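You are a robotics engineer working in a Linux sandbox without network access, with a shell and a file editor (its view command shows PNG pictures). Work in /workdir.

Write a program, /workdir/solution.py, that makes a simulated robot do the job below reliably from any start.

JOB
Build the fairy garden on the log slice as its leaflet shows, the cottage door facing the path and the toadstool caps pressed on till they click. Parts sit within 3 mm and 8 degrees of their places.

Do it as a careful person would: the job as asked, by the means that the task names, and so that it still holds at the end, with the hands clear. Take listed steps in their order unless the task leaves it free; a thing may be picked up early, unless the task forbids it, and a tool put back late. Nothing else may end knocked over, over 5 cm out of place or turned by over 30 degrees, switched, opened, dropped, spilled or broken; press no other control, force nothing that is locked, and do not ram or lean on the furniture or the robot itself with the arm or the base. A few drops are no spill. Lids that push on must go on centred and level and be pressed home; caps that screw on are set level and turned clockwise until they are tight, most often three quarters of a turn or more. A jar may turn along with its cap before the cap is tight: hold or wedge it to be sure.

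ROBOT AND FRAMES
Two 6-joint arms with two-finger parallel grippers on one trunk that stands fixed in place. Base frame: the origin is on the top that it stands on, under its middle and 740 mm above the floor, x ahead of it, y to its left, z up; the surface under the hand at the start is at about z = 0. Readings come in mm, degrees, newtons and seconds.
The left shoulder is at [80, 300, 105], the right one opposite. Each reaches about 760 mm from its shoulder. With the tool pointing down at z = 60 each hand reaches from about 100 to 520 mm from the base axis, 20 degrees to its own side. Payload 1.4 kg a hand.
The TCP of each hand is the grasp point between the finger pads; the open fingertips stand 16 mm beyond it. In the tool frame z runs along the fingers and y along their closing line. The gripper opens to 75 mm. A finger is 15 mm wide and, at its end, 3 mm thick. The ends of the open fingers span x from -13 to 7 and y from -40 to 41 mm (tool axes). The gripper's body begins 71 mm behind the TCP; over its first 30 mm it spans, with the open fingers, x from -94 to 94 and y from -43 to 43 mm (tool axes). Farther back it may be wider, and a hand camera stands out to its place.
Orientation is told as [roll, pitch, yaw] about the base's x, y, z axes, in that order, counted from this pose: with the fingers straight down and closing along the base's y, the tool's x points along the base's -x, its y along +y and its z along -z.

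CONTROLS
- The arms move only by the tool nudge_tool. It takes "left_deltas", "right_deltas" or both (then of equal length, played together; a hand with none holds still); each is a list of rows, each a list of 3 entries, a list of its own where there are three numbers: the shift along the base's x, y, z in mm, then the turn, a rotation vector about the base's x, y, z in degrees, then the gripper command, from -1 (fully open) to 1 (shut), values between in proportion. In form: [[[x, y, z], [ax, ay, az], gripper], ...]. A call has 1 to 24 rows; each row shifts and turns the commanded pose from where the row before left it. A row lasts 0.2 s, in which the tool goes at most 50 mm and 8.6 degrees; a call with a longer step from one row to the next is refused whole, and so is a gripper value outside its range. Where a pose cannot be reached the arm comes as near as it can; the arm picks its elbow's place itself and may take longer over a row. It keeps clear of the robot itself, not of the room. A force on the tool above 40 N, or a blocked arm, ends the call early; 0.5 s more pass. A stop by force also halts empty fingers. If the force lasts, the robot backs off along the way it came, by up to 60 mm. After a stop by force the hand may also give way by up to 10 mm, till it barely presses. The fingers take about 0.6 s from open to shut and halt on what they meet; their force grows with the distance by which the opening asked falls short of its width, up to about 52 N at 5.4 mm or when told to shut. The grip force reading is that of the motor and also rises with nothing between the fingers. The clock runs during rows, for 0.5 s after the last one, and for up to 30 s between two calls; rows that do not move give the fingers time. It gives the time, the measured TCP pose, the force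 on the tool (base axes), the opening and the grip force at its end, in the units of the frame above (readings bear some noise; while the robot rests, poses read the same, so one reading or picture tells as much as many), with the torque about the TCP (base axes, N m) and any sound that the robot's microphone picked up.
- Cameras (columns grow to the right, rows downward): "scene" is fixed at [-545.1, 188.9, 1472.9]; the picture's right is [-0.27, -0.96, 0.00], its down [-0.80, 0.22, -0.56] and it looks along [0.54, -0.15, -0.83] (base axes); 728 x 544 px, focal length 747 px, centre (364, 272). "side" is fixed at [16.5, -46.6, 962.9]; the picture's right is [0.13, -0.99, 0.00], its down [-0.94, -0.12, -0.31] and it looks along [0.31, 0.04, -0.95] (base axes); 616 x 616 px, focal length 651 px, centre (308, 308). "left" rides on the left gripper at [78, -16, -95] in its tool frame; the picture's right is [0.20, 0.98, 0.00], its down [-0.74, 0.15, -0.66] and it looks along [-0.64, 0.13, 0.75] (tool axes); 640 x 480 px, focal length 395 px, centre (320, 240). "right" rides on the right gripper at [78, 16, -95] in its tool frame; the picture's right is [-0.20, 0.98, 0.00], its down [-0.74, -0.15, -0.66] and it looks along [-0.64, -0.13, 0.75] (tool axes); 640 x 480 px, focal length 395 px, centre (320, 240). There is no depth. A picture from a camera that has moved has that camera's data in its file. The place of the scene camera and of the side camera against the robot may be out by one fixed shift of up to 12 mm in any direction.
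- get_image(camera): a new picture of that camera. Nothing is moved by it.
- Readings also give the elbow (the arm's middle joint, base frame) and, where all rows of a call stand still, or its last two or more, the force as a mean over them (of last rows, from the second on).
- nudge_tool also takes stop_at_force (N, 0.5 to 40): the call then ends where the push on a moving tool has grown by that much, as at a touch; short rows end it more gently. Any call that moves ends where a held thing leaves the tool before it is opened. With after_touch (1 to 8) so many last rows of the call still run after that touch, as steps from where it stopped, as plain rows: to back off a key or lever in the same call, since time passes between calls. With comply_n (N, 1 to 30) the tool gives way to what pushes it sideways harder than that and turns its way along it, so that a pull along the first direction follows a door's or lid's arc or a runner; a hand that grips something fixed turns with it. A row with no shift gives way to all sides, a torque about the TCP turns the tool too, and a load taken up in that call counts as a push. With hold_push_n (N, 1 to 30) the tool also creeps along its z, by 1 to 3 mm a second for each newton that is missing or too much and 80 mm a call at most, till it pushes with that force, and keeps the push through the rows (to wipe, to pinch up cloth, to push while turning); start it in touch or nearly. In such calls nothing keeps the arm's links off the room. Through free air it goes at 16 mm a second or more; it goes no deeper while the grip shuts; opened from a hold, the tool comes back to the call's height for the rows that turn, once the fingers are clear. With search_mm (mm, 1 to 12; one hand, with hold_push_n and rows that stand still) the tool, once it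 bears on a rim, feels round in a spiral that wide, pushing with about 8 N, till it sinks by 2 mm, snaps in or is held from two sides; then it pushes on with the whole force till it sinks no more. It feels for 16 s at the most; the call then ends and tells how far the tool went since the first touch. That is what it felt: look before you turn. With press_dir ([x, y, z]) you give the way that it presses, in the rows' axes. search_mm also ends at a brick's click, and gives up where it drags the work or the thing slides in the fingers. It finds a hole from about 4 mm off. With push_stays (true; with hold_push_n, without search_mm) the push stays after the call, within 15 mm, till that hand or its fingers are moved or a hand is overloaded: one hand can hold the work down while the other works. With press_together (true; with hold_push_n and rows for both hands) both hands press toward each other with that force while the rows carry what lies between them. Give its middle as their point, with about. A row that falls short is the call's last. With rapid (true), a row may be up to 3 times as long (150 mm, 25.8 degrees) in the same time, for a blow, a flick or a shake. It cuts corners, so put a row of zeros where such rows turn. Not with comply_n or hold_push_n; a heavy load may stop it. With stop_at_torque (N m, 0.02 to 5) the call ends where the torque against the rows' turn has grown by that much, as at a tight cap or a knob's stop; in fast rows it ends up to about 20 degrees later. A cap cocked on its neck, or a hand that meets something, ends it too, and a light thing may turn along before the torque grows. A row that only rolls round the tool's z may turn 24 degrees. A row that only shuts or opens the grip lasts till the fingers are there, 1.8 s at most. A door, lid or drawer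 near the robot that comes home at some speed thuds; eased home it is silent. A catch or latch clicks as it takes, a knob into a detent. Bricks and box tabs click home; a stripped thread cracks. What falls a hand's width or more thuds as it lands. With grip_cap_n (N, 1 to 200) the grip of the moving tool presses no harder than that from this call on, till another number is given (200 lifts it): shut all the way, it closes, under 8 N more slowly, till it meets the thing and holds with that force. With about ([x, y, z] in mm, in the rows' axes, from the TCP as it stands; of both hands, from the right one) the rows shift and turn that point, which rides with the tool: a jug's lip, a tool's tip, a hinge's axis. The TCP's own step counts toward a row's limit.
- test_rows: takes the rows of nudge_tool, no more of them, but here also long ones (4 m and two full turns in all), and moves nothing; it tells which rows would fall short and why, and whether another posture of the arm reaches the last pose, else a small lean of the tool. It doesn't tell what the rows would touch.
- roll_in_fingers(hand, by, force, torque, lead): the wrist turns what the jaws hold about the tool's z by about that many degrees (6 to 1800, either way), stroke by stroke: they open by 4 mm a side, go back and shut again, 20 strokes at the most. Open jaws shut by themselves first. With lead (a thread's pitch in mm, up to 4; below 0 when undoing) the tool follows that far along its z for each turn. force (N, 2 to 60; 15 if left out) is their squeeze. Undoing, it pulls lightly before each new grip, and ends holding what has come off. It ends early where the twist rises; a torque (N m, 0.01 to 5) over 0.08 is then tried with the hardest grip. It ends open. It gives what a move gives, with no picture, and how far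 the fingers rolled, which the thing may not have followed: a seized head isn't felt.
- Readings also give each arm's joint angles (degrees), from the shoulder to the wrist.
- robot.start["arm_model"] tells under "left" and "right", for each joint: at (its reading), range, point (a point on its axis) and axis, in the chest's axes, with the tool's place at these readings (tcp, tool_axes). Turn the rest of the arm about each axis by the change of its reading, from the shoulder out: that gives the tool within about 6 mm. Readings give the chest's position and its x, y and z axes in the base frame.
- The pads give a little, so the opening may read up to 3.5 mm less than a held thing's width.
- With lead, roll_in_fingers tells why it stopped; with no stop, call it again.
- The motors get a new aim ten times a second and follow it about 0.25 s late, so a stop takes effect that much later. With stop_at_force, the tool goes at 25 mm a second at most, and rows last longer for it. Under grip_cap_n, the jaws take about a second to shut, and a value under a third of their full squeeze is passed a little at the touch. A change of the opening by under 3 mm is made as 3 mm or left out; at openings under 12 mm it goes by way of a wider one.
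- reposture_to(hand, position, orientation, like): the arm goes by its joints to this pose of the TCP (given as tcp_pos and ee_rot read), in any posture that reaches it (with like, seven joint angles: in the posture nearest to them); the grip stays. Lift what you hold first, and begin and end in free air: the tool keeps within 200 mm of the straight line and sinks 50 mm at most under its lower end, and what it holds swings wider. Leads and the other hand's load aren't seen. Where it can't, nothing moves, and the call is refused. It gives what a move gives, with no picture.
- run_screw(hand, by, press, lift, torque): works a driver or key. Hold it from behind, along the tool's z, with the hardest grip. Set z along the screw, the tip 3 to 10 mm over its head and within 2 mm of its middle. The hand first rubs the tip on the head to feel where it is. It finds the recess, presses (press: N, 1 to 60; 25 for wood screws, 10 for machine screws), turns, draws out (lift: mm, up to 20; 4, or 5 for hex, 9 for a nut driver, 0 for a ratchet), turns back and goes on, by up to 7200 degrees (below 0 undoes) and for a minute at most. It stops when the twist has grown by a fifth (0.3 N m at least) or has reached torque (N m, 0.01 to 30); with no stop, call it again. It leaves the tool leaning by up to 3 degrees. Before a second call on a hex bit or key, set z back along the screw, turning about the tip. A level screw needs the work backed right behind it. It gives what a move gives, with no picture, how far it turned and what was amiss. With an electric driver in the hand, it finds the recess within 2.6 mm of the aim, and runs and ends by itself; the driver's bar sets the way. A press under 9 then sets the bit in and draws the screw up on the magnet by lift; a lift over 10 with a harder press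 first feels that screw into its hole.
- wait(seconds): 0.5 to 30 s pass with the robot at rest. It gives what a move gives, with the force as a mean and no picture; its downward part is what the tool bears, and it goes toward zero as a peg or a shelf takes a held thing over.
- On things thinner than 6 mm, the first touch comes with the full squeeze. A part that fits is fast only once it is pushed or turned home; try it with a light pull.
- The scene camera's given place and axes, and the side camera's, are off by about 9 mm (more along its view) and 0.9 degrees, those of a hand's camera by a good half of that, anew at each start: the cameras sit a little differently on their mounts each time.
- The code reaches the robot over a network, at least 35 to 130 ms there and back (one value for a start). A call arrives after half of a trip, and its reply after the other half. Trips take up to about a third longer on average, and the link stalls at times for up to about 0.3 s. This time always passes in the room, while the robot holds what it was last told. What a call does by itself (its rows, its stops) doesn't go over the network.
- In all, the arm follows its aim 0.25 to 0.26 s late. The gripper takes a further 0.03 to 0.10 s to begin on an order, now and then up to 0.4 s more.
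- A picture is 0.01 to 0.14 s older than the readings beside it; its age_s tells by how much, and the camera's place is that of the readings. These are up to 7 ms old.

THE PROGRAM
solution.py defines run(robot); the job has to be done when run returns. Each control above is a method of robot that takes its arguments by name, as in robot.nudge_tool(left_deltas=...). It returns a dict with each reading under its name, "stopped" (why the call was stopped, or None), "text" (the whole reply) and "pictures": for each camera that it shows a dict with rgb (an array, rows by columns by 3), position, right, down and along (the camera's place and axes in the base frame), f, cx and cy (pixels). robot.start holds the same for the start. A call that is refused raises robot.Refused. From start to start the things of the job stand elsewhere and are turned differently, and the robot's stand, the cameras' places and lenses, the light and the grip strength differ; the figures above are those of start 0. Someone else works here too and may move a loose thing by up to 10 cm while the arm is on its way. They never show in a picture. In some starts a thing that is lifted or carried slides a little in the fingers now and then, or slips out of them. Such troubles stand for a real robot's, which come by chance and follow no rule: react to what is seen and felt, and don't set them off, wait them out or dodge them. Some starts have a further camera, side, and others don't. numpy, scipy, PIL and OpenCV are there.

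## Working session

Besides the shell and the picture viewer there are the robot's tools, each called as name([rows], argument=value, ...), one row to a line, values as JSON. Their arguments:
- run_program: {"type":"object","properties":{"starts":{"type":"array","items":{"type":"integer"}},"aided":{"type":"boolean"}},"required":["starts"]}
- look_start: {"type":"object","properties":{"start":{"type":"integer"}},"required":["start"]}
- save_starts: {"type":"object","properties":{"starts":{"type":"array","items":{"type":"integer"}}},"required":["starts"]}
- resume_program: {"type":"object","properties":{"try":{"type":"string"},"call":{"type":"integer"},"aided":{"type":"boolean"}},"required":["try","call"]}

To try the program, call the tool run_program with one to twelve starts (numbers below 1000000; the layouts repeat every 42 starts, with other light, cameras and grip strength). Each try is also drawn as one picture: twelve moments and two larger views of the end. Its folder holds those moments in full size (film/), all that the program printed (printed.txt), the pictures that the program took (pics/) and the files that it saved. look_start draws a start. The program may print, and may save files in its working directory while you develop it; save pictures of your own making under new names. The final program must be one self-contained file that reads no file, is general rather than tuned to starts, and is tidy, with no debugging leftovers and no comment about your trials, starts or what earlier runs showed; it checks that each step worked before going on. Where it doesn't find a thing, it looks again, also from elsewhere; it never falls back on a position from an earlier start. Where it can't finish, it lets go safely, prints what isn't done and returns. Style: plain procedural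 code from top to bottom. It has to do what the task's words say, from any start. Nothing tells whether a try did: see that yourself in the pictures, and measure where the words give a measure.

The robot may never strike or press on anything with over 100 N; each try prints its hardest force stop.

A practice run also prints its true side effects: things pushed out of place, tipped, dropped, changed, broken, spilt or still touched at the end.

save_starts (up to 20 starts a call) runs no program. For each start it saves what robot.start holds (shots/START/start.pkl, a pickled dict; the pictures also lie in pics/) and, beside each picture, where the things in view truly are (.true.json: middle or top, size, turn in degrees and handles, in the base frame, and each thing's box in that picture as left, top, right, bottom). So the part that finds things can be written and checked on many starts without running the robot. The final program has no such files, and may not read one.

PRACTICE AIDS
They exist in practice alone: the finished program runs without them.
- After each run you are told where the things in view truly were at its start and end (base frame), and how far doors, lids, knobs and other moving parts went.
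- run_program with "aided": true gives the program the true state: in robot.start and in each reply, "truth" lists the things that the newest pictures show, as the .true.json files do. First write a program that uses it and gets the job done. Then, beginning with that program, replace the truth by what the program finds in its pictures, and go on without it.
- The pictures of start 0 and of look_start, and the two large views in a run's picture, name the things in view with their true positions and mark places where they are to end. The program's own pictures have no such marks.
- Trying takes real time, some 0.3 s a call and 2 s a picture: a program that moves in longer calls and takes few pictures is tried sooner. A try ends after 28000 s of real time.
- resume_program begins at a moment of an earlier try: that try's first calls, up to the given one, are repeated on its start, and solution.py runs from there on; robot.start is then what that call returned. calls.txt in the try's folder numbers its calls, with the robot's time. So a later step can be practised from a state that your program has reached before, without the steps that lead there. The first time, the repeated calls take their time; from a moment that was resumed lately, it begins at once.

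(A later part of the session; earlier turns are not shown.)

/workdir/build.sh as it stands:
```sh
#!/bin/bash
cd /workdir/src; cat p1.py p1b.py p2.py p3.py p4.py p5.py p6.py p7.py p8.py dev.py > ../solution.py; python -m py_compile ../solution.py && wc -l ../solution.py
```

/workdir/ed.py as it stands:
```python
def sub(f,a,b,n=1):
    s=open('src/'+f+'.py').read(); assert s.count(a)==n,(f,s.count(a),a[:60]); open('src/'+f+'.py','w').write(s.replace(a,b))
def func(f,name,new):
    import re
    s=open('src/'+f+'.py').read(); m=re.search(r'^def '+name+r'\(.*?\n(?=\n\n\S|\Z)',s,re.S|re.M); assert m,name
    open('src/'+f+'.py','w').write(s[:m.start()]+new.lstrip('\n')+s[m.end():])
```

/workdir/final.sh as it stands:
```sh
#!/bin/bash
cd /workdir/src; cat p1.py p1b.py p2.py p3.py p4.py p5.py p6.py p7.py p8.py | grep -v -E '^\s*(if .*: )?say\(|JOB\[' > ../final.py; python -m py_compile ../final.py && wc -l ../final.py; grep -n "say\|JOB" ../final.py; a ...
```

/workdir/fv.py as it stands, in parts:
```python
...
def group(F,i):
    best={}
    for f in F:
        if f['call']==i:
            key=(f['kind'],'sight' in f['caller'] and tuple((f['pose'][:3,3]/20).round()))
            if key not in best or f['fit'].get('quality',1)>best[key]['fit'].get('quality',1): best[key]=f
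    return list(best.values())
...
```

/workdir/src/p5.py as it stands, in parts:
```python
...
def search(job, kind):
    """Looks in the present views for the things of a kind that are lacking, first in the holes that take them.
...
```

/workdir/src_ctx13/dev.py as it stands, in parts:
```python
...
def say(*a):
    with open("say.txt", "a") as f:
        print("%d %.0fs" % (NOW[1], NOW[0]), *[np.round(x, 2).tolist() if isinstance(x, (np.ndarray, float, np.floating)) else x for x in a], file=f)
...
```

View /workdir/v/a.png

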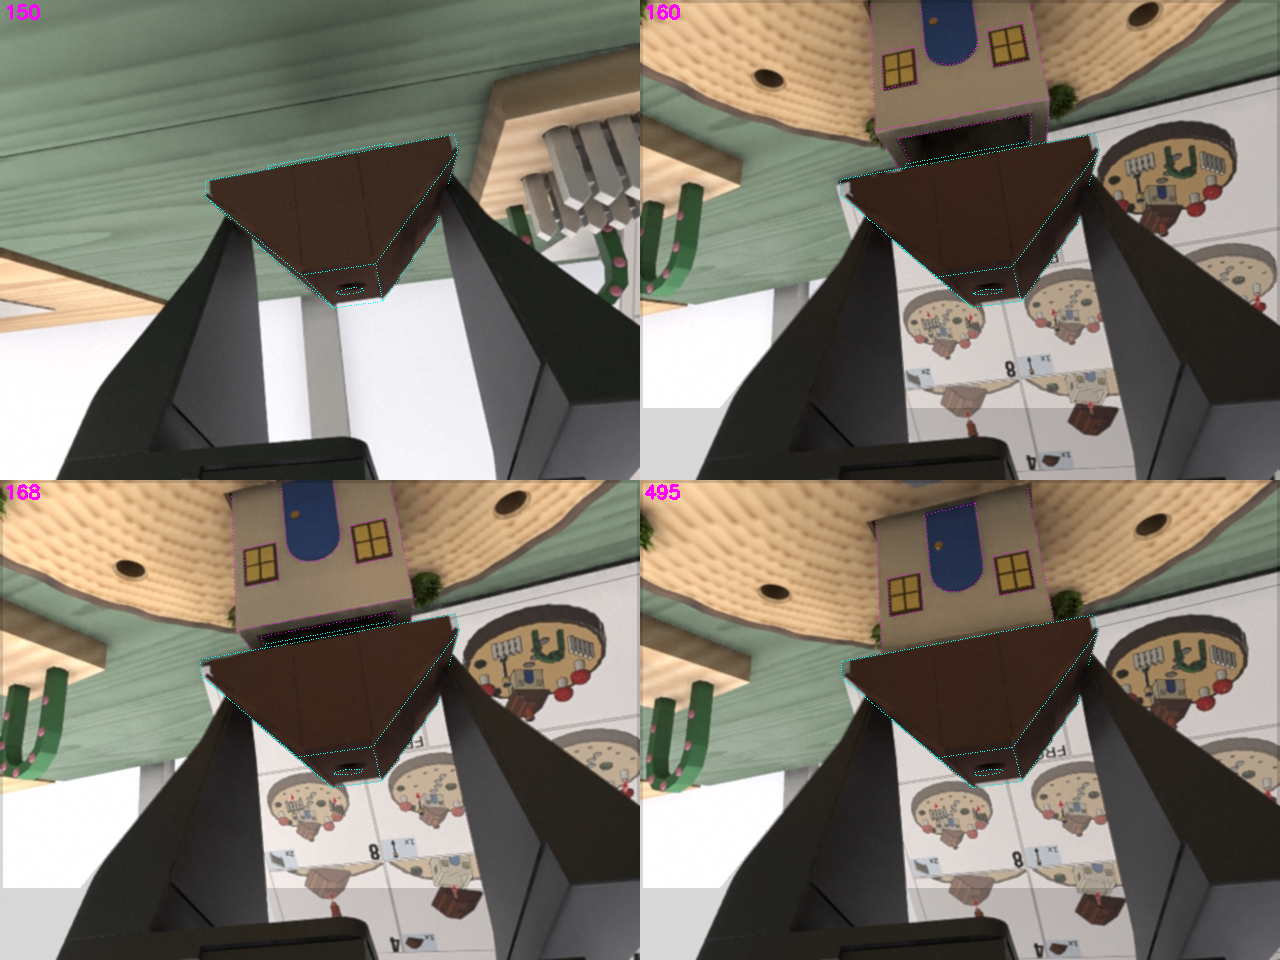

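```bash
cd /workdir && python3 - <<'EOF'
import glob,re,collections,json
import numpy as np
H=collections.defaultdict(list)
for d in sorted(glob.glob('runs/0*_start*')):
    if int(d[5:8])<21: continue
    try: L=open(d+'/say.txt').read().split('\n')
    except: continue
    key=None
    for l in L:
        w=l.split()
        if len(w)>3 and w[2]=='plan': lean=float(l.split('] ')[1].split()[3]); hand=l.split('] ')[1].split()[0]
        if len(w)>3 and w[2]=='gripped': key=(w[3],float(w[4])); rec=dict(run=d[5:],n=0,lean=lean,seat=None,hand=hand,call=w[0]); H[key].append(rec)
        if len(w)>3 and w[2]=='lowered': rec['n']+=1
        if len(w)>3 and w[2]=='seated': rec['seat']=json.loads(re.search(r'\[.*?\]',l).group(0))
for k in sorted(H):
    R=[r for r in H[k] if r['n']]
    print(k,len(R),sorted(collections.Counter(r['n'] for r in R).items()),'seat off',np.round(np.percentile([np.hypot(*r['seat'][:2]) for r in R if r['seat']] or [0],[50,90,100]),1))
for r in H[('roof',66.8)]: print(r['run'],r['n'],r['lean'],r['hand'],r['seat'])
for k in H:
    for r in H[k]:
        if r['n']>3: print('MANY',k,r)
EOF
```

```text
('arch', 10.0) 18 [(1, 16), (2, 1), (3, 1)] seat off [0.5 0.8 1.5]
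('arch', 52.0) 99 [(1, 99)] seat off [1.1 2.1 2.8]
('cap', 32.0) 348 [(1, 329), (2, 17), (3, 1), (4, 1)] seat off [0. 0. 0.]
('cottage', 44.0) 53 [(1, 52), (3, 1)] seat off [0.7 1.2 1.7]
('cottage', 50.0) 66 [(1, 65), (2, 1)] seat off [1.3 2.2 2.8]
('fence', 6.8) 110 [(1, 109), (2, 1)] seat off [0.6 1.2 1.9]
('fence', 52.0) 112 [(1, 112)] seat off [0.5 0.8 1.3]
('lantern', 15.5) 111 [(1, 108), (2, 3)] seat off [0.5 1.  1.4]
('pot', 16.5) 115 [(1, 109), (2, 3), (3, 1), (4, 2)] seat off [0.7 1.6 2.3]
('pot', 17.0) 3 [(1, 3)] seat off [0.4 1.  1.2]
('roof', 54.6) 98 [(1, 92), (2, 4), (4, 1), (13, 1)] seat off [0.6 1.  1.5]
('roof', 66.8) 22 [(1, 19), (2, 1), (4, 1), (16, 1)] seat off [0.8 2.2 3.4]
('stem', 15.0) 6 [(1, 5), (5, 1)] seat off [0.7 1.7 2.2]
('stem', 16.0) 347 [(1, 342), (2, 5)] seat off [0.7 1.6 3.3]
('stem', 16.5) 0 [] seat off [0. 0. 0.]
021_start38 0 24.0 right None
021_start38 1 24.0 right [-0.88, -0.45, 1.93]
026_start840000 1 30.0 right [1.0, 0.92, 0.8]
026_start840001 2 9.0 left [-0.59, -0.35, 1.36]
026_start840002 1 21.0 right [-0.35, 0.11, 1.35]
026_start840007 1 21.0 right [0.65, 0.06, 1.58]
028_start840024 1 18.0 left [0.15, 0.6, 1.51]
028_start840030 0 24.0 left None
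028_start840030 1 21.0 left [-0.67, 0.17, 1.56]
028_start840031 1 15.0 right [1.36, -0.39, 0.3]
029_start840030 1 24.0 left [1.61, -1.96, -0.28]
029_start840036 1 15.0 right [0.07, -0.51, 1.38]
029_start840038 1 24.0 right [-1.44, 0.49, 1.94]
030_start210000 4 30.0 right [-1.83, -0.88, 2.15]
030_start210001 1 9.0 left [-0.57, -0.11, 1.83]
030_start210002 1 21.0 right [-0.87, 0.3, 1.7]
030_start210007 1 21.0 right [2.22, -0.33, -0.2]
030_start210038 1 24.0 right [0.08, 0.3, 0.36]
032_start210023 1 12.0 right [0.1, -0.82, 1.81]
032_start210024 1 18.0 left [-0.8, -0.16, 1.5]
032_start210030 1 24.0 left [-0.52, 0.2, 1.12]
033_start210031 1 12.0 right [0.12, -0.6, 1.67]
033_start210036 1 15.0 right [-0.33, -0.67, 1.56]
033_start630000 16 30.0 right [-2.87, -1.75, 2.87]
MANY ('roof', 54.6) {'run': '022_start420035', 'n': 13, 'lean': 21.0, 'seat': [-0.64, 0.36, 1.59], 'hand': 'right', 'call': '144'}
MANY ('roof', 54.6) {'run': '027_start840014', 'n': 4, 'lean': -3.0, 'seat': [0.57, -0.89, 1.29], 'hand': 'left', 'call': '149'}
MANY ('pot', 16.5) {'run': '027_start840017', 'n': 4, 'lean': 48.0, 'seat': [-0.94, -0.42, 0.28], 'hand': 'left', 'call': '200'}
MANY ('pot', 16.5) {'run': '028_start840022', 'n': 4, 'lean': 42.0, 'seat': [1.04, 0.9, 1.17], 'hand': 'right', 'call': '186'}
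MANY ('cap', 32.0) {'run': '033_start210037', 'n': 4, 'lean': 12.0, 'seat': None, 'hand': 'right', 'call': '472'}
MANY ('roof', 66.8) {'run': '030_start210000', 'n': 4, 'lean': 30.0, 'seat': [-1.83, -0.88, 2.15], 'hand': 'right', 'call': '150'}
MANY ('roof', 66.8) {'run': '033_start630000', 'n': 16, 'lean': 30.0, 'seat': [-2.87, -1.75, 2.87], 'hand': 'right', 'call': '146'}
MANY ('stem', 15.0) {'run': '030_start210012', 'n': 5, 'lean': -27.62, 'seat': [0.82, -2.08, 1.23], 'hand': 'right', 'call': '396'}
```

```bash
cd /workdir && python3 -c "
from ed import *
sub('p7','(0, 1.2), (0, -1.2))','(0, 1.2), (0, -1.2), (2.8, 0), (-2.8, 0))')" && ./build.sh && ./final.sh && rm -rf src_ctx13 && cp -r src src_ctx13
```

```text
2030 ../solution.py
1949 ../final.py
1500:    """Finds the load's pose in a view by its edges. It may have slid or swung far, if the colours say so too."""
```

run_program(starts=[630001,630002,630003,630004,630009,630013,630014,630019,630022,630024,630038,630039])

```text
start 630001: the program ran to its end; ended at 796 s after 732 calls; force stops 0; side effects: none; picture: runs/035_start630001/film.png
truly, at the start (base frame, mm): log slice middle [304.0, 60.0, 23.0], turned -140.0 degrees; fairy cottage middle [-7.0, -138.0, 30.0], turned 86.0 degrees; cottage roof middle [29.0, 148.0, 19.0], turned -51.0 degrees; chimney pot middle [488.0, 224.0, 17.0], turned 34.0 degrees; toy lantern middle [476.0, 386.0, 49.0], turned -137.0 degrees; toadstool stem middle [252.0, 230.0, 24.0], turned 59.0 degrees; toadstool stem middle [524.0, 119.0, 24.0], turned 66.0 degrees; toadstool stem middle [524.0, 323.0, 24.0], turned -64.0 degrees; picket fence middle [143.0, -80.0, 31.0], turned -147.0 degrees; picket fence middle [167.0, -117.0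, 31.0], turned -147.0 degrees; rose arch middle [192.0, -154.0, 50.0], turned -147.0 degrees; toadstool cap middle [557.0, 177.0, 10.0], turned 31.0 degrees; toadstool cap middle [260.0, 402.0, 10.0], turned 178.0 degrees; toadstool cap middle [389.0, 482.0, 10.0], turned 88.0 degrees; fairy garden leaflet middle [472.0, -215.0, 133.0], turned -136.0 degrees; fence holder middle [167.0, -117.0, 10.0], turned -147.0 degrees
truly, at the end (base frame, mm): log slice middle [304.0, 60.0, 23.0], turned -140.0 degrees; fairy cottage middle [337.0, 20.0, 58.0], turned -140.0 degrees; cottage roof middle [336.0, 20.0, 99.0], turned 40.0 degrees; chimney pot middle [336.0, 20.0, 125.0], turned -4.0 degrees; toy lantern middle [257.0, 29.0, 67.0], turned 158.0 degrees; toadstool stem middle [396.0, 59.0, 51.0], turned 145.0 degrees; toadstool stem middle [279.0, -29.0, 51.0], turned 57.0 degrees; toadstool stem middle [372.0, 109.0, 51.0], turned -110.0 degrees; picket fence middle [317.0, 147.0, 49.0], turned -168.0 degrees; picket fence middle [215.0, 63.0, 49.0], turned -112.0 degrees; rose arch middle [247.0, 127.0, 68.0], turned -140.0 degrees; toadstool cap middle [279.0, -29.0, 76.0], turned -4.0 degrees; toadstool cap middle [372.0, 109.0, 76.0], turned 114.0 degrees; toadstool cap middle [396.0, 59.0, 76.0], turned 48.0 degrees; peg holder middle [415.0, 329.0, 10.0], turned -137.0 degrees; fairy garden leaflet middle [472.0, -215.0, 133.0], turned -136.0 degrees
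The garden is built.

start 630002: the program ran to its end; ended at 797 s after 729 calls; force stops 0; side effects: none; picture: runs/035_start630002/film.png
truly, at the start (base frame, mm): log slice middle [365.0, -254.0, 23.0], turned -87.0 degrees; fairy cottage middle [144.0, -455.0, 30.0], turned -132.0 degrees; cottage roof middle [547.0, -495.0, 19.0], turned -120.0 degrees; chimney pot middle [178.0, -246.0, 17.0], turned 164.0 degrees; toy lantern middle [95.0, 45.0, 49.0], turned -59.0 degrees; toadstool stem middle [346.0, -90.0, 24.0], turned 14.0 degrees; toadstool stem middle [271.0, 7.0, 24.0], turned 66.0 degrees; toadstool stem middle [310.0, -436.0, 24.0], turned -156.0 degrees; picket fence middle [300.0, -541.0, 31.0], turned -95.0 degrees; picket fence middle [343.0, -545.0, 31.0], turned -95.0 degrees; rose arch middle [387.0, -549.0, 50.0], turned -95.0 degrees; toadstool cap middle [177.0, 144.0, 10.0], turned 58.0 degrees; toadstool cap middle [457.0, -17.0, 10.0], turned -114.0 degrees; toadstool cap middle [319.0, 83.0, 10.0], turned 88.0 degrees; handle bar middle [382.0, 390.0, 32.0], turned -84.0 degrees; fence holder middle [343.0, -545.0, 10.0], turned -95.0 degrees
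truly, at the end (base frame, mm): log slice middle [365.0, -254.0, 23.0], turned -87.0 degrees; fairy cottage middle [418.0, -252.0, 58.0], turned -87.0 degrees; cottage roof middle [417.0, -251.0, 99.0], turned -87.0 degrees; chimney pot middle [417.0, -251.0, 125.0], turned -179.0 degrees; toy lantern middle [362.0, -311.0, 67.0], turned 153.0 degrees; toadstool stem middle [368.0, -170.0, 51.0], turned 2.0 degrees; toadstool stem middle [421.0, -328.0, 51.0], turned 19.0 degrees; toadstool stem middle [422.0, -182.0, 51.0], turned -80.0 degrees; picket fence middle [303.0, -191.0, 49.0], turned -116.0 degrees; picket fence middle [309.0, -323.0, 49.0], turned -59.0 degrees; rose arch middle [277.0, -259.0, 68.0], turned -87.0 degrees; toadstool cap middle [368.0, -170.0, 76.0], turned 30.0 degrees; toadstool cap middle [421.0, -328.0, 76.0], turned -81.0 degrees; toadstool cap middle [422.0, -182.0, 76.0], turned 169.0 degrees; handle bar middle [382.0, 390.0, 32.0], turned -84.0 degrees; fence holder middle [343.0, -545.0, 10.0], turned -95.0 degrees
Setback: the cap isn't where it was
The garden is built.

start 630003: the program ran to its end; ended at 855 s after 742 calls; force stops 0; side effects: none; picture: runs/035_start630003/film.png
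truly, at the start (base frame, mm): log slice middle [304.0, -253.0, 23.0], turned -94.0 degrees; fairy cottage middle [132.0, -374.0, 30.0], turned -104.0 degrees; cottage roof middle [100.0, -620.0, 19.0], turned 9.0 degrees; chimney pot middle [297.0, -8.0, 17.0], turned 93.0 degrees; toy lantern middle [118.0, 55.0, 49.0], turned -87.0 degrees; toadstool stem middle [427.0, -21.0, 24.0], turned 82.0 degrees; toadstool stem middle [390.0, -52.0, 24.0], turned 0.0 degrees; toadstool stem middle [292.0, -79.0, 24.0], turned 39.0 degrees; picket fence middle [305.0, -534.0, 31.0], turned -86.0 degrees; picket fence middle [349.0, -531.0, 31.0], turned -86.0 degrees; rose arch middle [393.0, -528.0, 50.0], turned -86.0 degrees; toadstool cap middle [502.0, 65.0, 10.0], turned -152.0 degrees; toadstool cap middle [353.0, 192.0, 10.0], turned -133.0 degrees; toadstool cap middle [247.0, 202.0, 10.0], turned 87.0 degrees; handle bar middle [382.0, 390.0, 32.0], turned -84.0 degrees; thumb nut middle [292.0, 370.0, 7.0], turned -90.0 degrees
truly, at the end (base frame, mm): log slice middle [304.0, -253.0, 23.0], turned -94.0 degrees; fairy cottage middle [355.0, -257.0, 58.0], turned -94.0 degrees; cottage roof middle [354.0, -256.0, 99.0], turned -94.0 degrees; chimney pot middle [354.0, -256.0, 125.0], turned 57.0 degrees; toy lantern middle [294.0, -308.0, 67.0], turned -169.0 degrees; toadstool stem middle [316.0, -170.0, 51.0], turned 52.0 degrees; toadstool stem middle [350.0, -332.0, 51.0], turned -73.0 degrees; toadstool stem middle [368.0, -188.0, 51.0], turned 55.0 degrees; picket fence middle [249.0, -184.0, 49.0], turned 58.0 degrees; picket fence middle [240.0, -315.0, 49.0], turned -66.0 degrees; rose arch middle [216.0, -247.0, 68.0], turned -94.0 degrees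; toadstool cap middle [350.0, -332.0, 76.0], turned -172.0 degrees; toadstool cap middle [316.0, -170.0, 76.0], turned 149.0 degrees; toadstool cap middle [368.0, -188.0, 76.0], turned -3.0 degrees; thumb nut middle [292.0, 370.0, 7.0], turned -90.0 degrees; thumb nut middle [292.0, 450.0, 7.0], turned -90.0 degrees
The garden is built.

start 630004: the program ran to its end; ended at 923 s after 757 calls; force stops 0; side effects: none; picture: runs/035_start630004/film.png
truly, at the start (base frame, mm): log slice middle [351.0, 27.0, 23.0], turned -84.0 degrees; fairy cottage middle [41.0, -123.0, 30.0], turned -57.0 degrees; cottage roof middle [162.0, -113.0, 19.0], turned 79.0 degrees; chimney pot middle [312.0, 220.0, 17.0], turned -80.0 degrees; toy lantern middle [230.0, 392.0, 49.0], turned -91.0 degrees; toadstool stem middle [166.0, 374.0, 8.0], turned -78.0 degrees; toadstool stem middle [241.0, 489.0, 24.0], turned 66.0 degrees; toadstool stem middle [162.0, 188.0, 24.0], turned -94.0 degrees; picket fence middle [405.0, -173.0, 31.0], turned -102.0 degrees; picket fence middle [448.0, -182.0, 31.0], turned -102.0 degrees; rose arch middle [492.0, -192.0, 50.0], turned -102.0 degrees; toadstool cap middle [123.0, -19.0, 10.0], turned 100.0 degrees; toadstool cap middle [345.0, 266.0, 10.0], turned 83.0 degrees; toadstool cap middle [391.0, 212.0, 10.0], turned 103.0 degrees; fence holder middle [448.0, -182.0, 10.0], turned -102.0 degrees; peg holder middle [228.0, 308.0, 10.0], turned -91.0 degrees
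truly, at the end (base frame, mm): log slice middle [351.0, 27.0, 23.0], turned -84.0 degrees; fairy cottage middle [403.0, 31.0, 58.0], turned -84.0 degrees; cottage roof middle [402.0, 31.0, 99.0], turned 96.0 degrees; chimney pot middle [402.0, 31.0, 125.0], turned -78.0 degrees; toy lantern middle [350.0, -30.0, 67.0], turned 169.0 degrees; toadstool stem middle [410.0, -44.0, 51.0], turned -38.0 degrees; toadstool stem middle [403.0, 102.0, 51.0], turned 3.0 degrees; toadstool stem middle [349.0, 111.0, 51.0], turned -83.0 degrees; picket fence middle [286.0, 86.0, 49.0], turned -112.0 degrees; picket fence middle [298.0, -45.0, 49.0], turned -56.0 degrees; rose arch middle [264.0, 18.0, 68.0], turned -84.0 degrees; toadstool cap middle [349.0, 111.0, 76.0], turned 137.0 degrees; toadstool cap middle [403.0, 102.0, 76.0], turned 73.0 degrees; toadstool cap middle [410.0, -44.0, 76.0], turned 77.0 degrees; peg holder middle [228.0, 307.0, 10.0], turned -91.0 degrees; fence holder middle [448.0, -182.0, 10.0], turned -102.0 degrees
The garden is built.

start 630009: the program ran to its end; ended at 769 s after 677 calls; force stops 0; side effects: none; picture: runs/035_start630009/film.png
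truly, at the start (base frame, mm): log slice middle [236.0, 9.0, 23.0], turned 91.0 degrees; fairy cottage middle [414.0, 88.0, 30.0], turned -19.0 degrees; cottage roof middle [203.0, -196.0, 19.0], turned 174.0 degrees; chimney pot middle [423.0, 211.0, 17.0], turned -168.0 degrees; toy lantern middle [259.0, 373.0, 49.0], turned -92.0 degrees; toadstool stem middle [315.0, 351.0, 24.0], turned 18.0 degrees; toadstool stem middle [406.0, 277.0, 24.0], turned -107.0 degrees; toadstool stem middle [378.0, 391.0, 24.0], turned -162.0 degrees; picket fence middle [344.0, -191.0, 31.0], turned -94.0 degrees; picket fence middle [388.0, -195.0, 31.0], turned -94.0 degrees; rose arch middle [432.0, -198.0, 50.0], turned -94.0 degrees; toadstool cap middle [41.0, 122.0, 10.0], turned -14.0 degrees; toadstool cap middle [448.0, 359.0, 10.0], turned 107.0 degrees; toadstool cap middle [343.0, 249.0, 10.0], turned -40.0 degrees; fence holder middle [388.0, -195.0, 10.0], turned -94.0 degrees; peg holder middle [256.0, 289.0, 10.0], turned -92.0 degrees
truly, at the end (base frame, mm): log slice middle [236.0, 9.0, 23.0], turned 91.0 degrees; fairy cottage middle [183.0, 8.0, 58.0], turned 90.0 degrees; cottage roof middle [183.0, 8.0, 99.0], turned -90.0 degrees; chimney pot middle [183.0, 8.0, 125.0], turned 148.0 degrees; toy lantern middle [240.0, 65.0, 67.0], turned -179.0 degrees; toadstool stem middle [177.0, -62.0, 51.0], turned -35.0 degrees; toadstool stem middle [182.0, 85.0, 51.0], turned -73.0 degrees; toadstool stem middle [231.0, -75.0, 51.0], turned 137.0 degrees; picket fence middle [296.0, -55.0, 49.0], turned -117.0 degrees; picket fence middle [293.0, 77.0, 49.0], turned -61.0 degrees; rose arch middle [324.0, 11.0, 68.0], turned -89.0 degrees; toadstool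 cap middle [182.0, 85.0, 76.0], turned 30.0 degrees; toadstool cap middle [177.0, -62.0, 76.0], turned 36.0 degrees; toadstool cap middle [231.0, -75.0, 76.0], turned -71.0 degrees; peg holder middle [256.0, 289.0, 10.0], turned -91.0 degrees; fence holder middle [388.0, -194.0, 10.0], turned -95.0 degrees
The garden is built.

start 630013: the program ran to its end; ended at 910 s after 781 calls; force stops 0; side effects: none; picture: runs/035_start630013/film.png
truly, at the start (base frame, mm): log slice middle [341.0, -145.0, 23.0], turned -88.0 degrees; fairy cottage middle [316.0, -587.0, 30.0], turned -103.0 degrees; cottage roof middle [286.0, -339.0, 19.0], turned 19.0 degrees; chimney pot middle [132.0, 252.0, 17.0], turned 115.0 degrees; toy lantern middle [229.0, 221.0, 49.0], turned -90.0 degrees; toadstool stem middle [294.0, 12.0, 24.0], turned -149.0 degrees; toadstool stem middle [159.0, -224.0, 24.0], turned 53.0 degrees; toadstool stem middle [447.0, 50.0, 24.0], turned -141.0 degrees; picket fence middle [437.0, -429.0, 31.0], turned -53.0 degrees; picket fence middle [473.0, -403.0, 31.0], turned -53.0 degrees; rose arch middle [508.0, -377.0, 50.0], turned -53.0 degrees; toadstool cap middle [295.0, 126.0, 10.0], turned 110.0 degrees; toadstool cap middle [323.0, 210.0, 10.0], turned -26.0 degrees; toadstool cap middle [345.0, 324.0, 10.0], turned -28.0 degrees; fence holder middle [473.0, -403.0, 10.0], turned -53.0 degrees; handle bar middle [382.0, 490.0, 32.0], turned -84.0 degrees
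truly, at the end (base frame, mm): log slice middle [341.0, -145.0, 23.0], turned -88.0 degrees; fairy cottage middle [394.0, -142.0, 58.0], turned -87.0 degrees; cottage roof middle [394.0, -143.0, 99.0], turned 93.0 degrees; chimney pot middle [394.0, -143.0, 125.0], turned -29.0 degrees; toy lantern middle [338.0, -201.0, 67.0], turned 169.0 degrees; toadstool stem middle [399.0, -72.0, 51.0], turned -167.0 degrees; toadstool stem middle [344.0, -61.0, 51.0], turned 118.0 degrees; toadstool stem middle [396.0, -218.0, 51.0], turned -135.0 degrees; picket fence middle [280.0, -81.0, 49.0], turned -116.0 degrees; picket fence middle [285.0, -213.0, 49.0], turned -60.0 degrees; rose arch middle [253.0, -148.0, 68.0], turned -88.0 degrees; toadstool cap middle [399.0, -72.0, 76.0], turned 112.0 degrees; toadstool cap middle [344.0, -61.0, 76.0], turned -7.0 degrees; toadstool cap middle [396.0, -218.0, 76.0], turned -107.0 degrees; thumb nut middle [292.0, 470.0, 7.0], turned -90.0 degrees; handle bar middle [382.0, 490.0, 32.0], turned -84.0 degrees
Setback: the left arm would meet the robot itself
Setback: the cap isn't where it was
Setback: the right arm would meet the robot itself
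The garden is built.

start 630014: the program ran to its end; ended at 733 s after 682 calls; force stops 0; side effects: none; picture: runs/035_start630014/film.png
truly, at the start (base frame, mm): log slice middle [307.0, 127.0, 23.0], turned -134.0 degrees; fairy cottage middle [240.0, -134.0, 30.0], turned 151.0 degrees; cottage roof middle [46.0, 141.0, 19.0], turned 89.0 degrees; chimney pot middle [471.0, 225.0, 17.0], turned 141.0 degrees; toy lantern middle [517.0, 483.0, 49.0], turned -133.0 degrees; toadstool stem middle [375.0, 290.0, 24.0], turned 23.0 degrees; toadstool stem middle [469.0, 299.0, 24.0], turned 159.0 degrees; toadstool stem middle [292.0, 479.0, 24.0], turned -34.0 degrees; picket fence middle [97.0, -40.0, 31.0], turned -130.0 degrees; picket fence middle [131.0, -68.0, 31.0], turned -130.0 degrees; rose arch middle [165.0, -96.0, 50.0], turned -130.0 degrees; toadstool cap middle [337.0, 570.0, 10.0], turned -20.0 degrees; toadstool cap middle [566.0, 213.0, 10.0], turned -114.0 degrees; toadstool cap middle [578.0, 349.0, 10.0], turned -39.0 degrees; fence holder middle [131.0, -68.0, 10.0], turned -130.0 degrees; peg holder middle [460.0, 421.0, 10.0], turned -133.0 degrees
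truly, at the end (base frame, mm): log slice middle [307.0, 127.0, 23.0], turned -134.0 degrees; fairy cottage middle [344.0, 91.0, 58.0], turned -135.0 degrees; cottage roof middle [343.0, 91.0, 99.0], turned 45.0 degrees; chimney pot middle [343.0, 91.0, 125.0], turned 124.0 degrees; toy lantern middle [264.0, 91.0, 67.0], turned 166.0 degrees; toadstool stem middle [371.0, 183.0, 51.0], turned 22.0 degrees; toadstool stem middle [292.0, 37.0, 51.0], turned 73.0 degrees; toadstool stem middle [399.0, 135.0, 51.0], turned -3.0 degrees; picket fence middle [311.0, 216.0, 49.0], turned 18.0 degrees; picket fence middle [218.0, 121.0, 49.0], turned -106.0 degrees; rose arch middle [244.0, 189.0, 68.0], turned -134.0 degrees; toadstool cap middle [399.0, 135.0, 76.0], turned -68.0 degrees; toadstool cap middle [292.0, 37.0, 76.0], turned -95.0 degrees; toadstool cap middle [371.0, 183.0, 76.0], turned -51.0 degrees; peg holder middle [460.0, 421.0, 10.0], turned -133.0 degrees; fence holder middle [130.0, -68.0, 10.0], turned -130.0 degrees
The garden is built.

start 630019: the program ran to its end; ended at 1002 s after 808 calls; force stops 0; side effects: none; picture: runs/035_start630019/film.png
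truly, at the start (base frame, mm): log slice middle [222.0, -77.0, 23.0], turned -25.0 degrees; fairy cottage middle [439.0, -209.0, 30.0], turned 118.0 degrees; cottage roof middle [249.0, -351.0, 19.0], turned 92.0 degrees; chimney pot middle [411.0, 249.0, 17.0], turned -138.0 degrees; toy lantern middle [255.0, 301.0, 49.0], turned -90.0 degrees; toadstool stem middle [334.0, 212.0, 24.0], turned -49.0 degrees; toadstool stem middle [126.0, 233.0, 24.0], turned -166.0 degrees; toadstool stem middle [190.0, 219.0, 8.0], turned 92.0 degrees; picket fence middle [341.0, -304.0, 31.0], turned -97.0 degrees; picket fence middle [384.0, -309.0, 31.0], turned -97.0 degrees; rose arch middle [428.0, -315.0, 50.0], turned -97.0 degrees; toadstool cap middle [416.0, -18.0, 10.0], turned 8.0 degrees; toadstool cap middle [413.0, 175.0, 10.0], turned 119.0 degrees; toadstool cap middle [57.0, 163.0, 10.0], turned 157.0 degrees; fence holder middle [384.0, -309.0, 10.0], turned -97.0 degrees; peg holder middle [255.0, 217.0, 10.0], turned -90.0 degrees
truly, at the end (base frame, mm): log slice middle [222.0, -77.0, 23.0], turned -25.0 degrees; fairy cottage middle [243.0, -30.0, 58.0], turned -25.0 degrees; cottage roof middle [243.0, -30.0, 99.0], turned 156.0 degrees; chimney pot middle [243.0, -30.0, 125.0], turned 165.0 degrees; toy lantern middle [270.0, -107.0, 67.0], turned -103.0 degrees; toadstool stem middle [184.0, 7.0, 51.0], turned 50.0 degrees; toadstool stem middle [148.0, -36.0, 51.0], turned 51.0 degrees; toadstool stem middle [313.0, -62.0, 51.0], turned 121.0 degrees; picket fence middle [137.0, -103.0, 49.0], turned 127.0 degrees; picket fence middle [257.0, -159.0, 49.0], turned 3.0 degrees; rose arch middle [185.0, -157.0, 68.0], turned -25.0 degrees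; toadstool cap middle [184.0, 7.0, 76.0], turned 70.0 degrees; toadstool cap middle [148.0, -36.0, 76.0], turned 97.0 degrees; toadstool cap middle [313.0, -62.0, 76.0], turned -67.0 degrees; peg holder middle [255.0, 217.0, 10.0], turned -90.0 degrees; fence holder middle [383.0, -310.0, 10.0], turned -97.0 degrees
Setback: the left arm would meet the robot itself
The garden is built.

start 630022: the program ran to its end; ended at 806 s after 736 calls; force stops 0; side effects: none; picture: runs/035_start630022/film.png
truly, at the start (base frame, mm): log slice middle [357.0, -191.0, 23.0], turned -94.0 degrees; fairy cottage middle [208.0, -406.0, 30.0], turned -174.0 degrees; cottage roof middle [278.0, -565.0, 19.0], turned -125.0 degrees; chimney pot middle [351.0, 253.0, 17.0], turned -96.0 degrees; toy lantern middle [136.0, 66.0, 49.0], turned -105.0 degrees; toadstool stem middle [290.0, -14.0, 24.0], turned -164.0 degrees; toadstool stem middle [201.0, 64.0, 8.0], turned -104.0 degrees; toadstool stem middle [292.0, 150.0, 24.0], turned -104.0 degrees; picket fence middle [355.0, -385.0, 31.0], turned -95.0 degrees; picket fence middle [399.0, -389.0, 31.0], turned -95.0 degrees; rose arch middle [442.0, -393.0, 50.0], turned -95.0 degrees; toadstool cap middle [417.0, 123.0, 10.0], turned 55.0 degrees; toadstool cap middle [434.0, 0.0, 10.0], turned -113.0 degrees; toadstool cap middle [227.0, 224.0, 10.0], turned -177.0 degrees; fence holder middle [399.0, -389.0, 10.0], turned -95.0 degrees; handle bar middle [382.0, 490.0, 32.0], turned -84.0 degrees
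truly, at the end (base frame, mm): log slice middle [357.0, -191.0, 23.0], turned -94.0 degrees; fairy cottage middle [409.0, -193.0, 58.0], turned -94.0 degrees; cottage roof middle [408.0, -193.0, 99.0], turned 86.0 degrees; chimney pot middle [408.0, -193.0, 125.0], turned -131.0 degrees; toy lantern middle [348.0, -246.0, 67.0], turned 177.0 degrees; toadstool stem middle [422.0, -124.0, 51.0], turned -170.0 degrees; toadstool stem middle [404.0, -270.0, 51.0], turned -44.0 degrees; toadstool stem middle [369.0, -107.0, 51.0], turned -156.0 degrees; picket fence middle [302.0, -121.0, 49.0], turned -121.0 degrees; picket fence middle [294.0, -253.0, 49.0], turned -66.0 degrees; rose arch middle [269.0, -185.0, 68.0], turned -94.0 degrees; toadstool cap middle [369.0, -107.0, 76.0], turned 36.0 degrees; toadstool cap middle [422.0, -124.0, 76.0], turned -106.0 degrees; toadstool cap middle [404.0, -270.0, 76.0], turned 106.0 degrees; thumb nut middle [292.0, 470.0, 7.0], turned -90.0 degrees; fence holder middle [397.0, -392.0, 10.0], turned -95.0 degrees
The garden is built.

start 630024: the program ran to its end; ended at 839 s after 753 calls; force stops 0; side effects: none; picture: runs/035_start630024/film.png
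truly, at the start (base frame, mm): log slice middle [423.0, 153.0, 23.0], turned -135.0 degrees; fairy cottage middle [133.0, 70.0, 30.0], turned 52.0 degrees; cottage roof middle [264.0, 57.0, 19.0], turned -129.0 degrees; chimney pot middle [338.0, 409.0, 8.0], turned -95.0 degrees; toy lantern middle [448.0, 549.0, 49.0], turned -113.0 degrees; toadstool stem middle [611.0, 363.0, 24.0], turned -147.0 degrees; toadstool stem middle [291.0, 313.0, 24.0], turned 102.0 degrees; toadstool stem middle [733.0, 268.0, 24.0], turned -65.0 degrees; picket fence middle [239.0, -67.0, 31.0], turned -152.0 degrees; picket fence middle [259.0, -106.0, 31.0], turned -152.0 degrees; rose arch middle [280.0, -145.0, 50.0], turned -152.0 degrees; toadstool cap middle [713.0, 372.0, 10.0], turned -100.0 degrees; toadstool cap middle [535.0, 581.0, 10.0], turned -7.0 degrees; toadstool cap middle [528.0, 347.0, 10.0], turned -19.0 degrees; peg holder middle [416.0, 471.0, 10.0], turned -113.0 degrees; fence holder middle [259.0, -106.0, 10.0], turned -152.0 degrees
truly, at the end (base frame, mm): log slice middle [423.0, 153.0, 23.0], turned -135.0 degrees; fairy cottage middle [460.0, 116.0, 58.0], turned -136.0 degrees; cottage roof middle [461.0, 116.0, 99.0], turned -136.0 degrees; chimney pot middle [461.0, 116.0, 125.0], turned -12.0 degrees; toy lantern middle [379.0, 117.0, 67.0], turned -177.0 degrees; toadstool stem middle [486.0, 207.0, 51.0], turned 172.0 degrees; toadstool stem middle [515.0, 160.0, 51.0], turned 71.0 degrees; toadstool stem middle [406.0, 62.0, 51.0], turned -70.0 degrees; picket fence middle [427.0, 241.0, 49.0], turned -163.0 degrees; picket fence middle [334.0, 148.0, 49.0], turned -107.0 degrees; rose arch middle [360.0, 215.0, 68.0], turned -135.0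 degrees; toadstool cap middle [406.0, 62.0, 76.0], turned -114.0 degrees; toadstool cap middle [486.0, 207.0, 76.0], turned -70.0 degrees; toadstool cap middle [515.0, 160.0, 76.0], turned -83.0 degrees; peg holder middle [416.0, 471.0, 10.0], turned -113.0 degrees; fence holder middle [259.0, -106.0, 10.0], turned -152.0 degrees
The garden is built.

start 630038: the program ran to its end; ended at 942 s after 835 calls; force stops 0; side effects: none; picture: runs/035_start630038/film.png
truly, at the start (base frame, mm): log slice middle [311.0, 34.0, 23.0], turned -91.0 degrees; fairy cottage middle [137.0, -147.0, 30.0], turned 39.0 degrees; cottage roof middle [227.0, -271.0, 19.0], turned 7.0 degrees; chimney pot middle [381.0, 395.0, 17.0], turned 30.0 degrees; toy lantern middle [263.0, 400.0, 49.0], turned -92.0 degrees; toadstool stem middle [123.0, 205.0, 24.0], turned -142.0 degrees; toadstool stem middle [187.0, 401.0, 24.0], turned 136.0 degrees; toadstool stem middle [310.0, 306.0, 8.0], turned 68.0 degrees; picket fence middle [379.0, -233.0, 31.0], turned -60.0 degrees; picket fence middle [417.0, -211.0, 31.0], turned -60.0 degrees; rose arch middle [455.0, -189.0, 50.0], turned -60.0 degrees; toadstool cap middle [103.0, 142.0, 10.0], turned -176.0 degrees; toadstool cap middle [354.0, 320.0, 10.0], turned 149.0 degrees; toadstool cap middle [234.0, 512.0, 10.0], turned -131.0 degrees; fence holder middle [417.0, -211.0, 10.0], turned -60.0 degrees; peg holder middle [260.0, 316.0, 10.0], turned -92.0 degrees
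truly, at the end (base frame, mm): log slice middle [311.0, 34.0, 23.0], turned -91.0 degrees; fairy cottage middle [363.0, 33.0, 58.0], turned -90.0 degrees; cottage roof middle [363.0, 33.0, 99.0], turned -90.0 degrees; chimney pot middle [362.0, 33.0, 125.0], turned -45.0 degrees; toy lantern middle [304.0, -21.0, 67.0], turned -167.0 degrees; toadstool stem middle [318.0, 118.0, 51.0], turned 99.0 degrees; toadstool stem middle [372.0, 103.0, 51.0], turned 93.0 degrees; toadstool stem middle [361.0, -43.0, 51.0], turned 109.0 degrees; picket fence middle [253.0, 102.0, 49.0], turned 61.0 degrees; picket fence middle [251.0, -31.0, 49.0], turned -63.0 degrees; rose arch middle [223.0, 36.0, 68.0], turned -91.0 degrees; toadstool cap middle [318.0, 118.0, 76.0], turned 167.0 degrees; toadstool cap middle [361.0, -43.0, 76.0], turned 151.0 degrees; toadstool cap middle [372.0, 103.0, 76.0], turned 156.0 degrees; peg holder middle [260.0, 316.0, 10.0], turned -92.0 degrees; fence holder middle [417.0, -211.0, 10.0], turned -60.0 degrees
Setback: the cap isn't where it was
The garden is built.

start 630039: the program ran to its end; ended at 912 s after 738 calls; force stops 0; side effects: none; picture: runs/035_start630039/film.png
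truly, at the start (base frame, mm): log slice middle [256.0, 36.0, 23.0], turned 86.0 degrees; fairy cottage middle [72.0, -152.0, 30.0], turned 121.0 degrees; cottage roof middle [161.0, -211.0, 19.0], turned -46.0 degrees; chimney pot middle [399.0, 308.0, 17.0], turned 93.0 degrees; toy lantern middle [278.0, 380.0, 49.0], turned -103.0 degrees; toadstool stem middle [386.0, 473.0, 24.0], turned 120.0 degrees; toadstool stem middle [399.0, 428.0, 24.0], turned 157.0 degrees; toadstool stem middle [462.0, 94.0, 24.0], turned -65.0 degrees; picket fence middle [325.0, -196.0, 31.0], turned -77.0 degrees; picket fence middle [367.0, -186.0, 31.0], turned -77.0 degrees; rose arch middle [410.0, -176.0, 50.0], turned -77.0 degrees; toadstool cap middle [427.0, 262.0, 10.0], turned -5.0 degrees; toadstool cap middle [456.0, 182.0, 10.0], turned 161.0 degrees; toadstool cap middle [144.0, 212.0, 10.0], turned -38.0 degrees; fence holder middle [367.0, -186.0, 10.0], turned -77.0 degrees; peg holder middle [258.0, 299.0, 10.0], turned -103.0 degrees
truly, at the end (base frame, mm): log slice middle [256.0, 36.0, 23.0], turned 86.0 degrees; fairy cottage middle [203.0, 40.0, 58.0], turned 86.0 degrees; cottage roof middle [204.0, 39.0, 99.0], turned -94.0 degrees; chimney pot middle [203.0, 40.0, 125.0], turned 25.0 degrees; toy lantern middle [266.0, 91.0, 67.0], turned -171.0 degrees; toadstool stem middle [243.0, -47.0, 51.0], turned 70.0 degrees; toadstool stem middle [190.0, -29.0, 51.0], turned 65.0 degrees; toadstool stem middle [210.0, 115.0, 51.0], turned -81.0 degrees; picket fence middle [309.0, -35.0, 49.0], turned -123.0 degrees; picket fence middle [320.0, 97.0, 49.0], turned -67.0 degrees; rose arch middle [343.0, 29.0, 68.0], turned -95.0 degrees; toadstool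 cap middle [243.0, -47.0, 76.0], turned -39.0 degrees; toadstool cap middle [210.0, 115.0, 76.0], turned 158.0 degrees; toadstool cap middle [190.0, -29.0, 76.0], turned -108.0 degrees; peg holder middle [258.0, 298.0, 10.0], turned -103.0 degrees; fence holder middle [367.0, -186.0, 10.0], turned -77.0 degrees
Setback: the cap isn't where it was
The garden is built.
```

```bash
cd /workdir; cat final.sh; ./final.sh; cp solution.py solution_dev.py; cp final.py solution.py; python3 -c "import solution; print('ok')"; grep -n "say(\|JOB\|truth\|open(" solution.py; wc -l solution.py; sed -n 1,140p solution.py
```

```text
#!/bin/bash
cd /workdir/src; cat p1.py p1b.py p2.py p3.py p4.py p5.py p6.py p7.py p8.py | grep -v -E '^\s*(if .*: )?say\(|JOB\[' > ../final.py; python -m py_compile ../final.py && wc -l ../final.py; grep -n "say\|JOB" ../final.py; awk 'length>120{print FILENAME":"NR": "length}' ../final.py
1949 ../final.py
1500:    """Finds the load's pose in a view by its edges. It may have slid or swung far, if the colours say so too."""
ok
1949 solution.py
"""Builds the fairy garden on the log slice.

The hand cameras do all the seeing. Every thing is modelled as a few coloured convex pieces, and its pose comes
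from fitting the model's edges to a picture. The same fits calibrate the arms, whose readings are some degrees off.
Poses are 4 x 4 matrices in the base frame; lengths are in mm and angles in degrees.
"""
import collections
import contextlib
import functools

import cv2
import numpy as np
from scipy.ndimage import binary_erosion
from scipy.sparse.csgraph import dijkstra
from scipy.spatial import ConvexHull, cKDTree
from scipy.spatial.transform import Rotation

HANDS = ("left", "right")
OTHER = {"left": "right", "right": "left"}
SIDE = {"left": 1, "right": -1}
X, Y, Z = np.eye(3)
DOWN = np.diag([-1.0, 1, -1, 1])


class Setback(Exception):
    """A step that didn't work out."""


class NoWay(Setback):
    """A move that wasn't begun, since there is no way to make it."""


# ---------------------------------------------------------------- poses

def frame(turn=(0, 0, 0), shift=(0, 0, 0)):
    """The pose (or stack of poses) with this rotation vector and origin."""
    turn, shift = np.broadcast_arrays(np.radians(turn), np.asarray(shift, float))
    angle = np.linalg.norm(turn, axis=-1)[..., None, None] + 1e-12
    cross = np.zeros(turn.shape + (3,))
    cross[..., [2, 0, 1], [1, 2, 0]] = turn
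    cross[..., [1, 2, 0], [2, 0, 1]] = -turn
    cross /= angle
    pose = np.zeros(turn.shape[:-1] + (4, 4))
    pose[..., :3, :3] = np.eye(3) + np.sin(angle) * cross + (1 - np.cos(angle)) * cross @ cross
    pose[..., :3, 3] = shift
    pose[..., 3, 3] = 1
    return pose


def turned(axis, angle):
    return frame(np.multiply.outer(angle, axis))


def shifted(shift):
    return frame(shift=shift)


def inverse(pose):
    return np.linalg.inv(pose)


def twist(pose):
    """Rotation vector and origin of a pose, as six numbers."""
    turn = Rotation.from_matrix(pose[..., :3, :3].reshape(-1, 3, 3)).as_rotvec(degrees=True)
    return np.concatenate([turn.reshape(pose.shape[:-2] + (3,)), pose[..., :3, 3]], -1)


def adjoint(pose):
    """The matrix that carries a small twist out of the pose's frame."""
    matrix = np.zeros(pose.shape[:-2] + (6, 6))
    matrix[..., :3, :3] = matrix[..., 3:, 3:] = pose[..., :3, :3]
    matrix[..., 3:, :3] = np.radians(np.cross(pose[..., :3, 3:], pose[..., :3, :3], axis=-2))
    return matrix


def carry(pose, points):
    """Points given in the pose's frame, in the frame that the pose is given in."""
    return np.asarray(points, float) @ np.swapaxes(pose[..., :3, :3], -1, -2) + pose[..., None, :3, 3]


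def length(vectors):
    return np.linalg.norm(vectors, axis=-1)


def unit(vectors):
    return vectors / (length(vectors)[..., None] + 1e-12)


def angle_between(first, second):
    return np.degrees(np.arccos(np.clip((unit(first) * unit(second)).sum(-1), -1, 1)))


def grid(*axes):
    """Every combination of the values along the axes, one to a row."""
    return np.stack(np.meshgrid(*axes, indexing="ij"), -1).reshape(-1, len(axes)).astype(float)


# ---------------------------------------------------------------- the arms' kinematics

JOINT_LOW = np.array([-148, -88, 20, -88, 2, -118.0])
JOINT_HIGH = np.array([173, 118, 175, 88, 178, 118.0])
JOINT_ZERO = np.array([0, 0, 0, 0, 90, 0.0])
JOINT_AXES = {hand: np.array([-side * Z, Y, Y, Y, -side * X, -side * Z]) for hand, side in SIDE.items()}
SHOULDER = {hand: np.array([60, 300.0 * side, 105]) for hand, side in SIDE.items()}
LINKS = {hand: np.array([SHOULDER[hand], 20 * X, 264 * Z, (-60, 0, 245), 74.5 * Z, (0, 0, 0)]) for hand in HANDS}
WRIST_TO_TCP = shifted((44, 0, 166))
CAMERA_MOUNT = {"left": frame((-34.37, -27.96, 74.69), (78, -16, -95)),
                "right": frame((-29.51, -36.25, 96.81), (78, 16, -95))}
LINK_MASSES = np.array([0, 1.2, 1.0, 0.45, 0.4, 0.7])
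LINK_MIDDLES = np.array([(0, 0, 0), (0, 0, 132), (-30, 0, 122), (0, 0, 37), (0, 0, 30), (9, 0, 81.0)])

# What the readings leave out: joint offsets, joint sag per N m, the foot's turn and shift, the camera mount's.
OFFSETS, SAG, FOOT, MOUNT = (slice(start, start + 6) for start in (0, 6, 12, 18))
USUAL_ERRORS = np.array([0, 0, 0, 0, 0, 0, 0, 0.04, 0.015, 0.42, 0.95, 0, 0, -0.8, 0, 0, 0, 0, 0, 0, 0, 0, 0, 0])
NO_ERRORS = np.zeros(24)
ERROR_SPREAD = np.array([0.7, 0.7, 0.7, 2.5, 2, 3, 0.01, 0.02, 0.02, 0.2, 0.35, 0.01,
                         0.4, 0.6, 0.3, 6, 6, 3, 0.15, 0.15, 0.15, 0.25, 0.25, 0.35])


def link_poses(hand, joints):
    """The poses of the six links, for one set of joint angles or a stack of them."""
    steps = frame((np.asarray(joints) - JOINT_ZERO)[..., None] * JOINT_AXES[hand], LINKS[hand])
    for index in range(1, 6):
        steps[..., index, :, :] = steps[..., index - 1, :, :] @ steps[..., index, :, :]
    return steps


def read_tool(hand, joints):
    """The tool pose that the robot reads at these joint angles."""
    return link_poses(hand, joints)[..., 5, :, :] @ WRIST_TO_TCP


def solve_joints(hand, tool):
    """The joint angles at which the robot reads this tool pose; where it is too far away, the elbow is past its end."""
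    side = SIDE[hand]
    wrist = (tool @ inverse(WRIST_TO_TCP))[..., :3, 3] - SHOULDER[hand]
    azimuth = np.degrees(np.arctan2(wrist[..., 1], wrist[..., 0]))
    local = turned(Z, -azimuth) @ tool
    pitch = np.arctan2(local[..., 0, 2], local[..., 2, 2]) % (2 * np.pi)
    swing = -np.degrees(np.arcsin(np.clip(local[..., 1, 2], -1, 1)))
```

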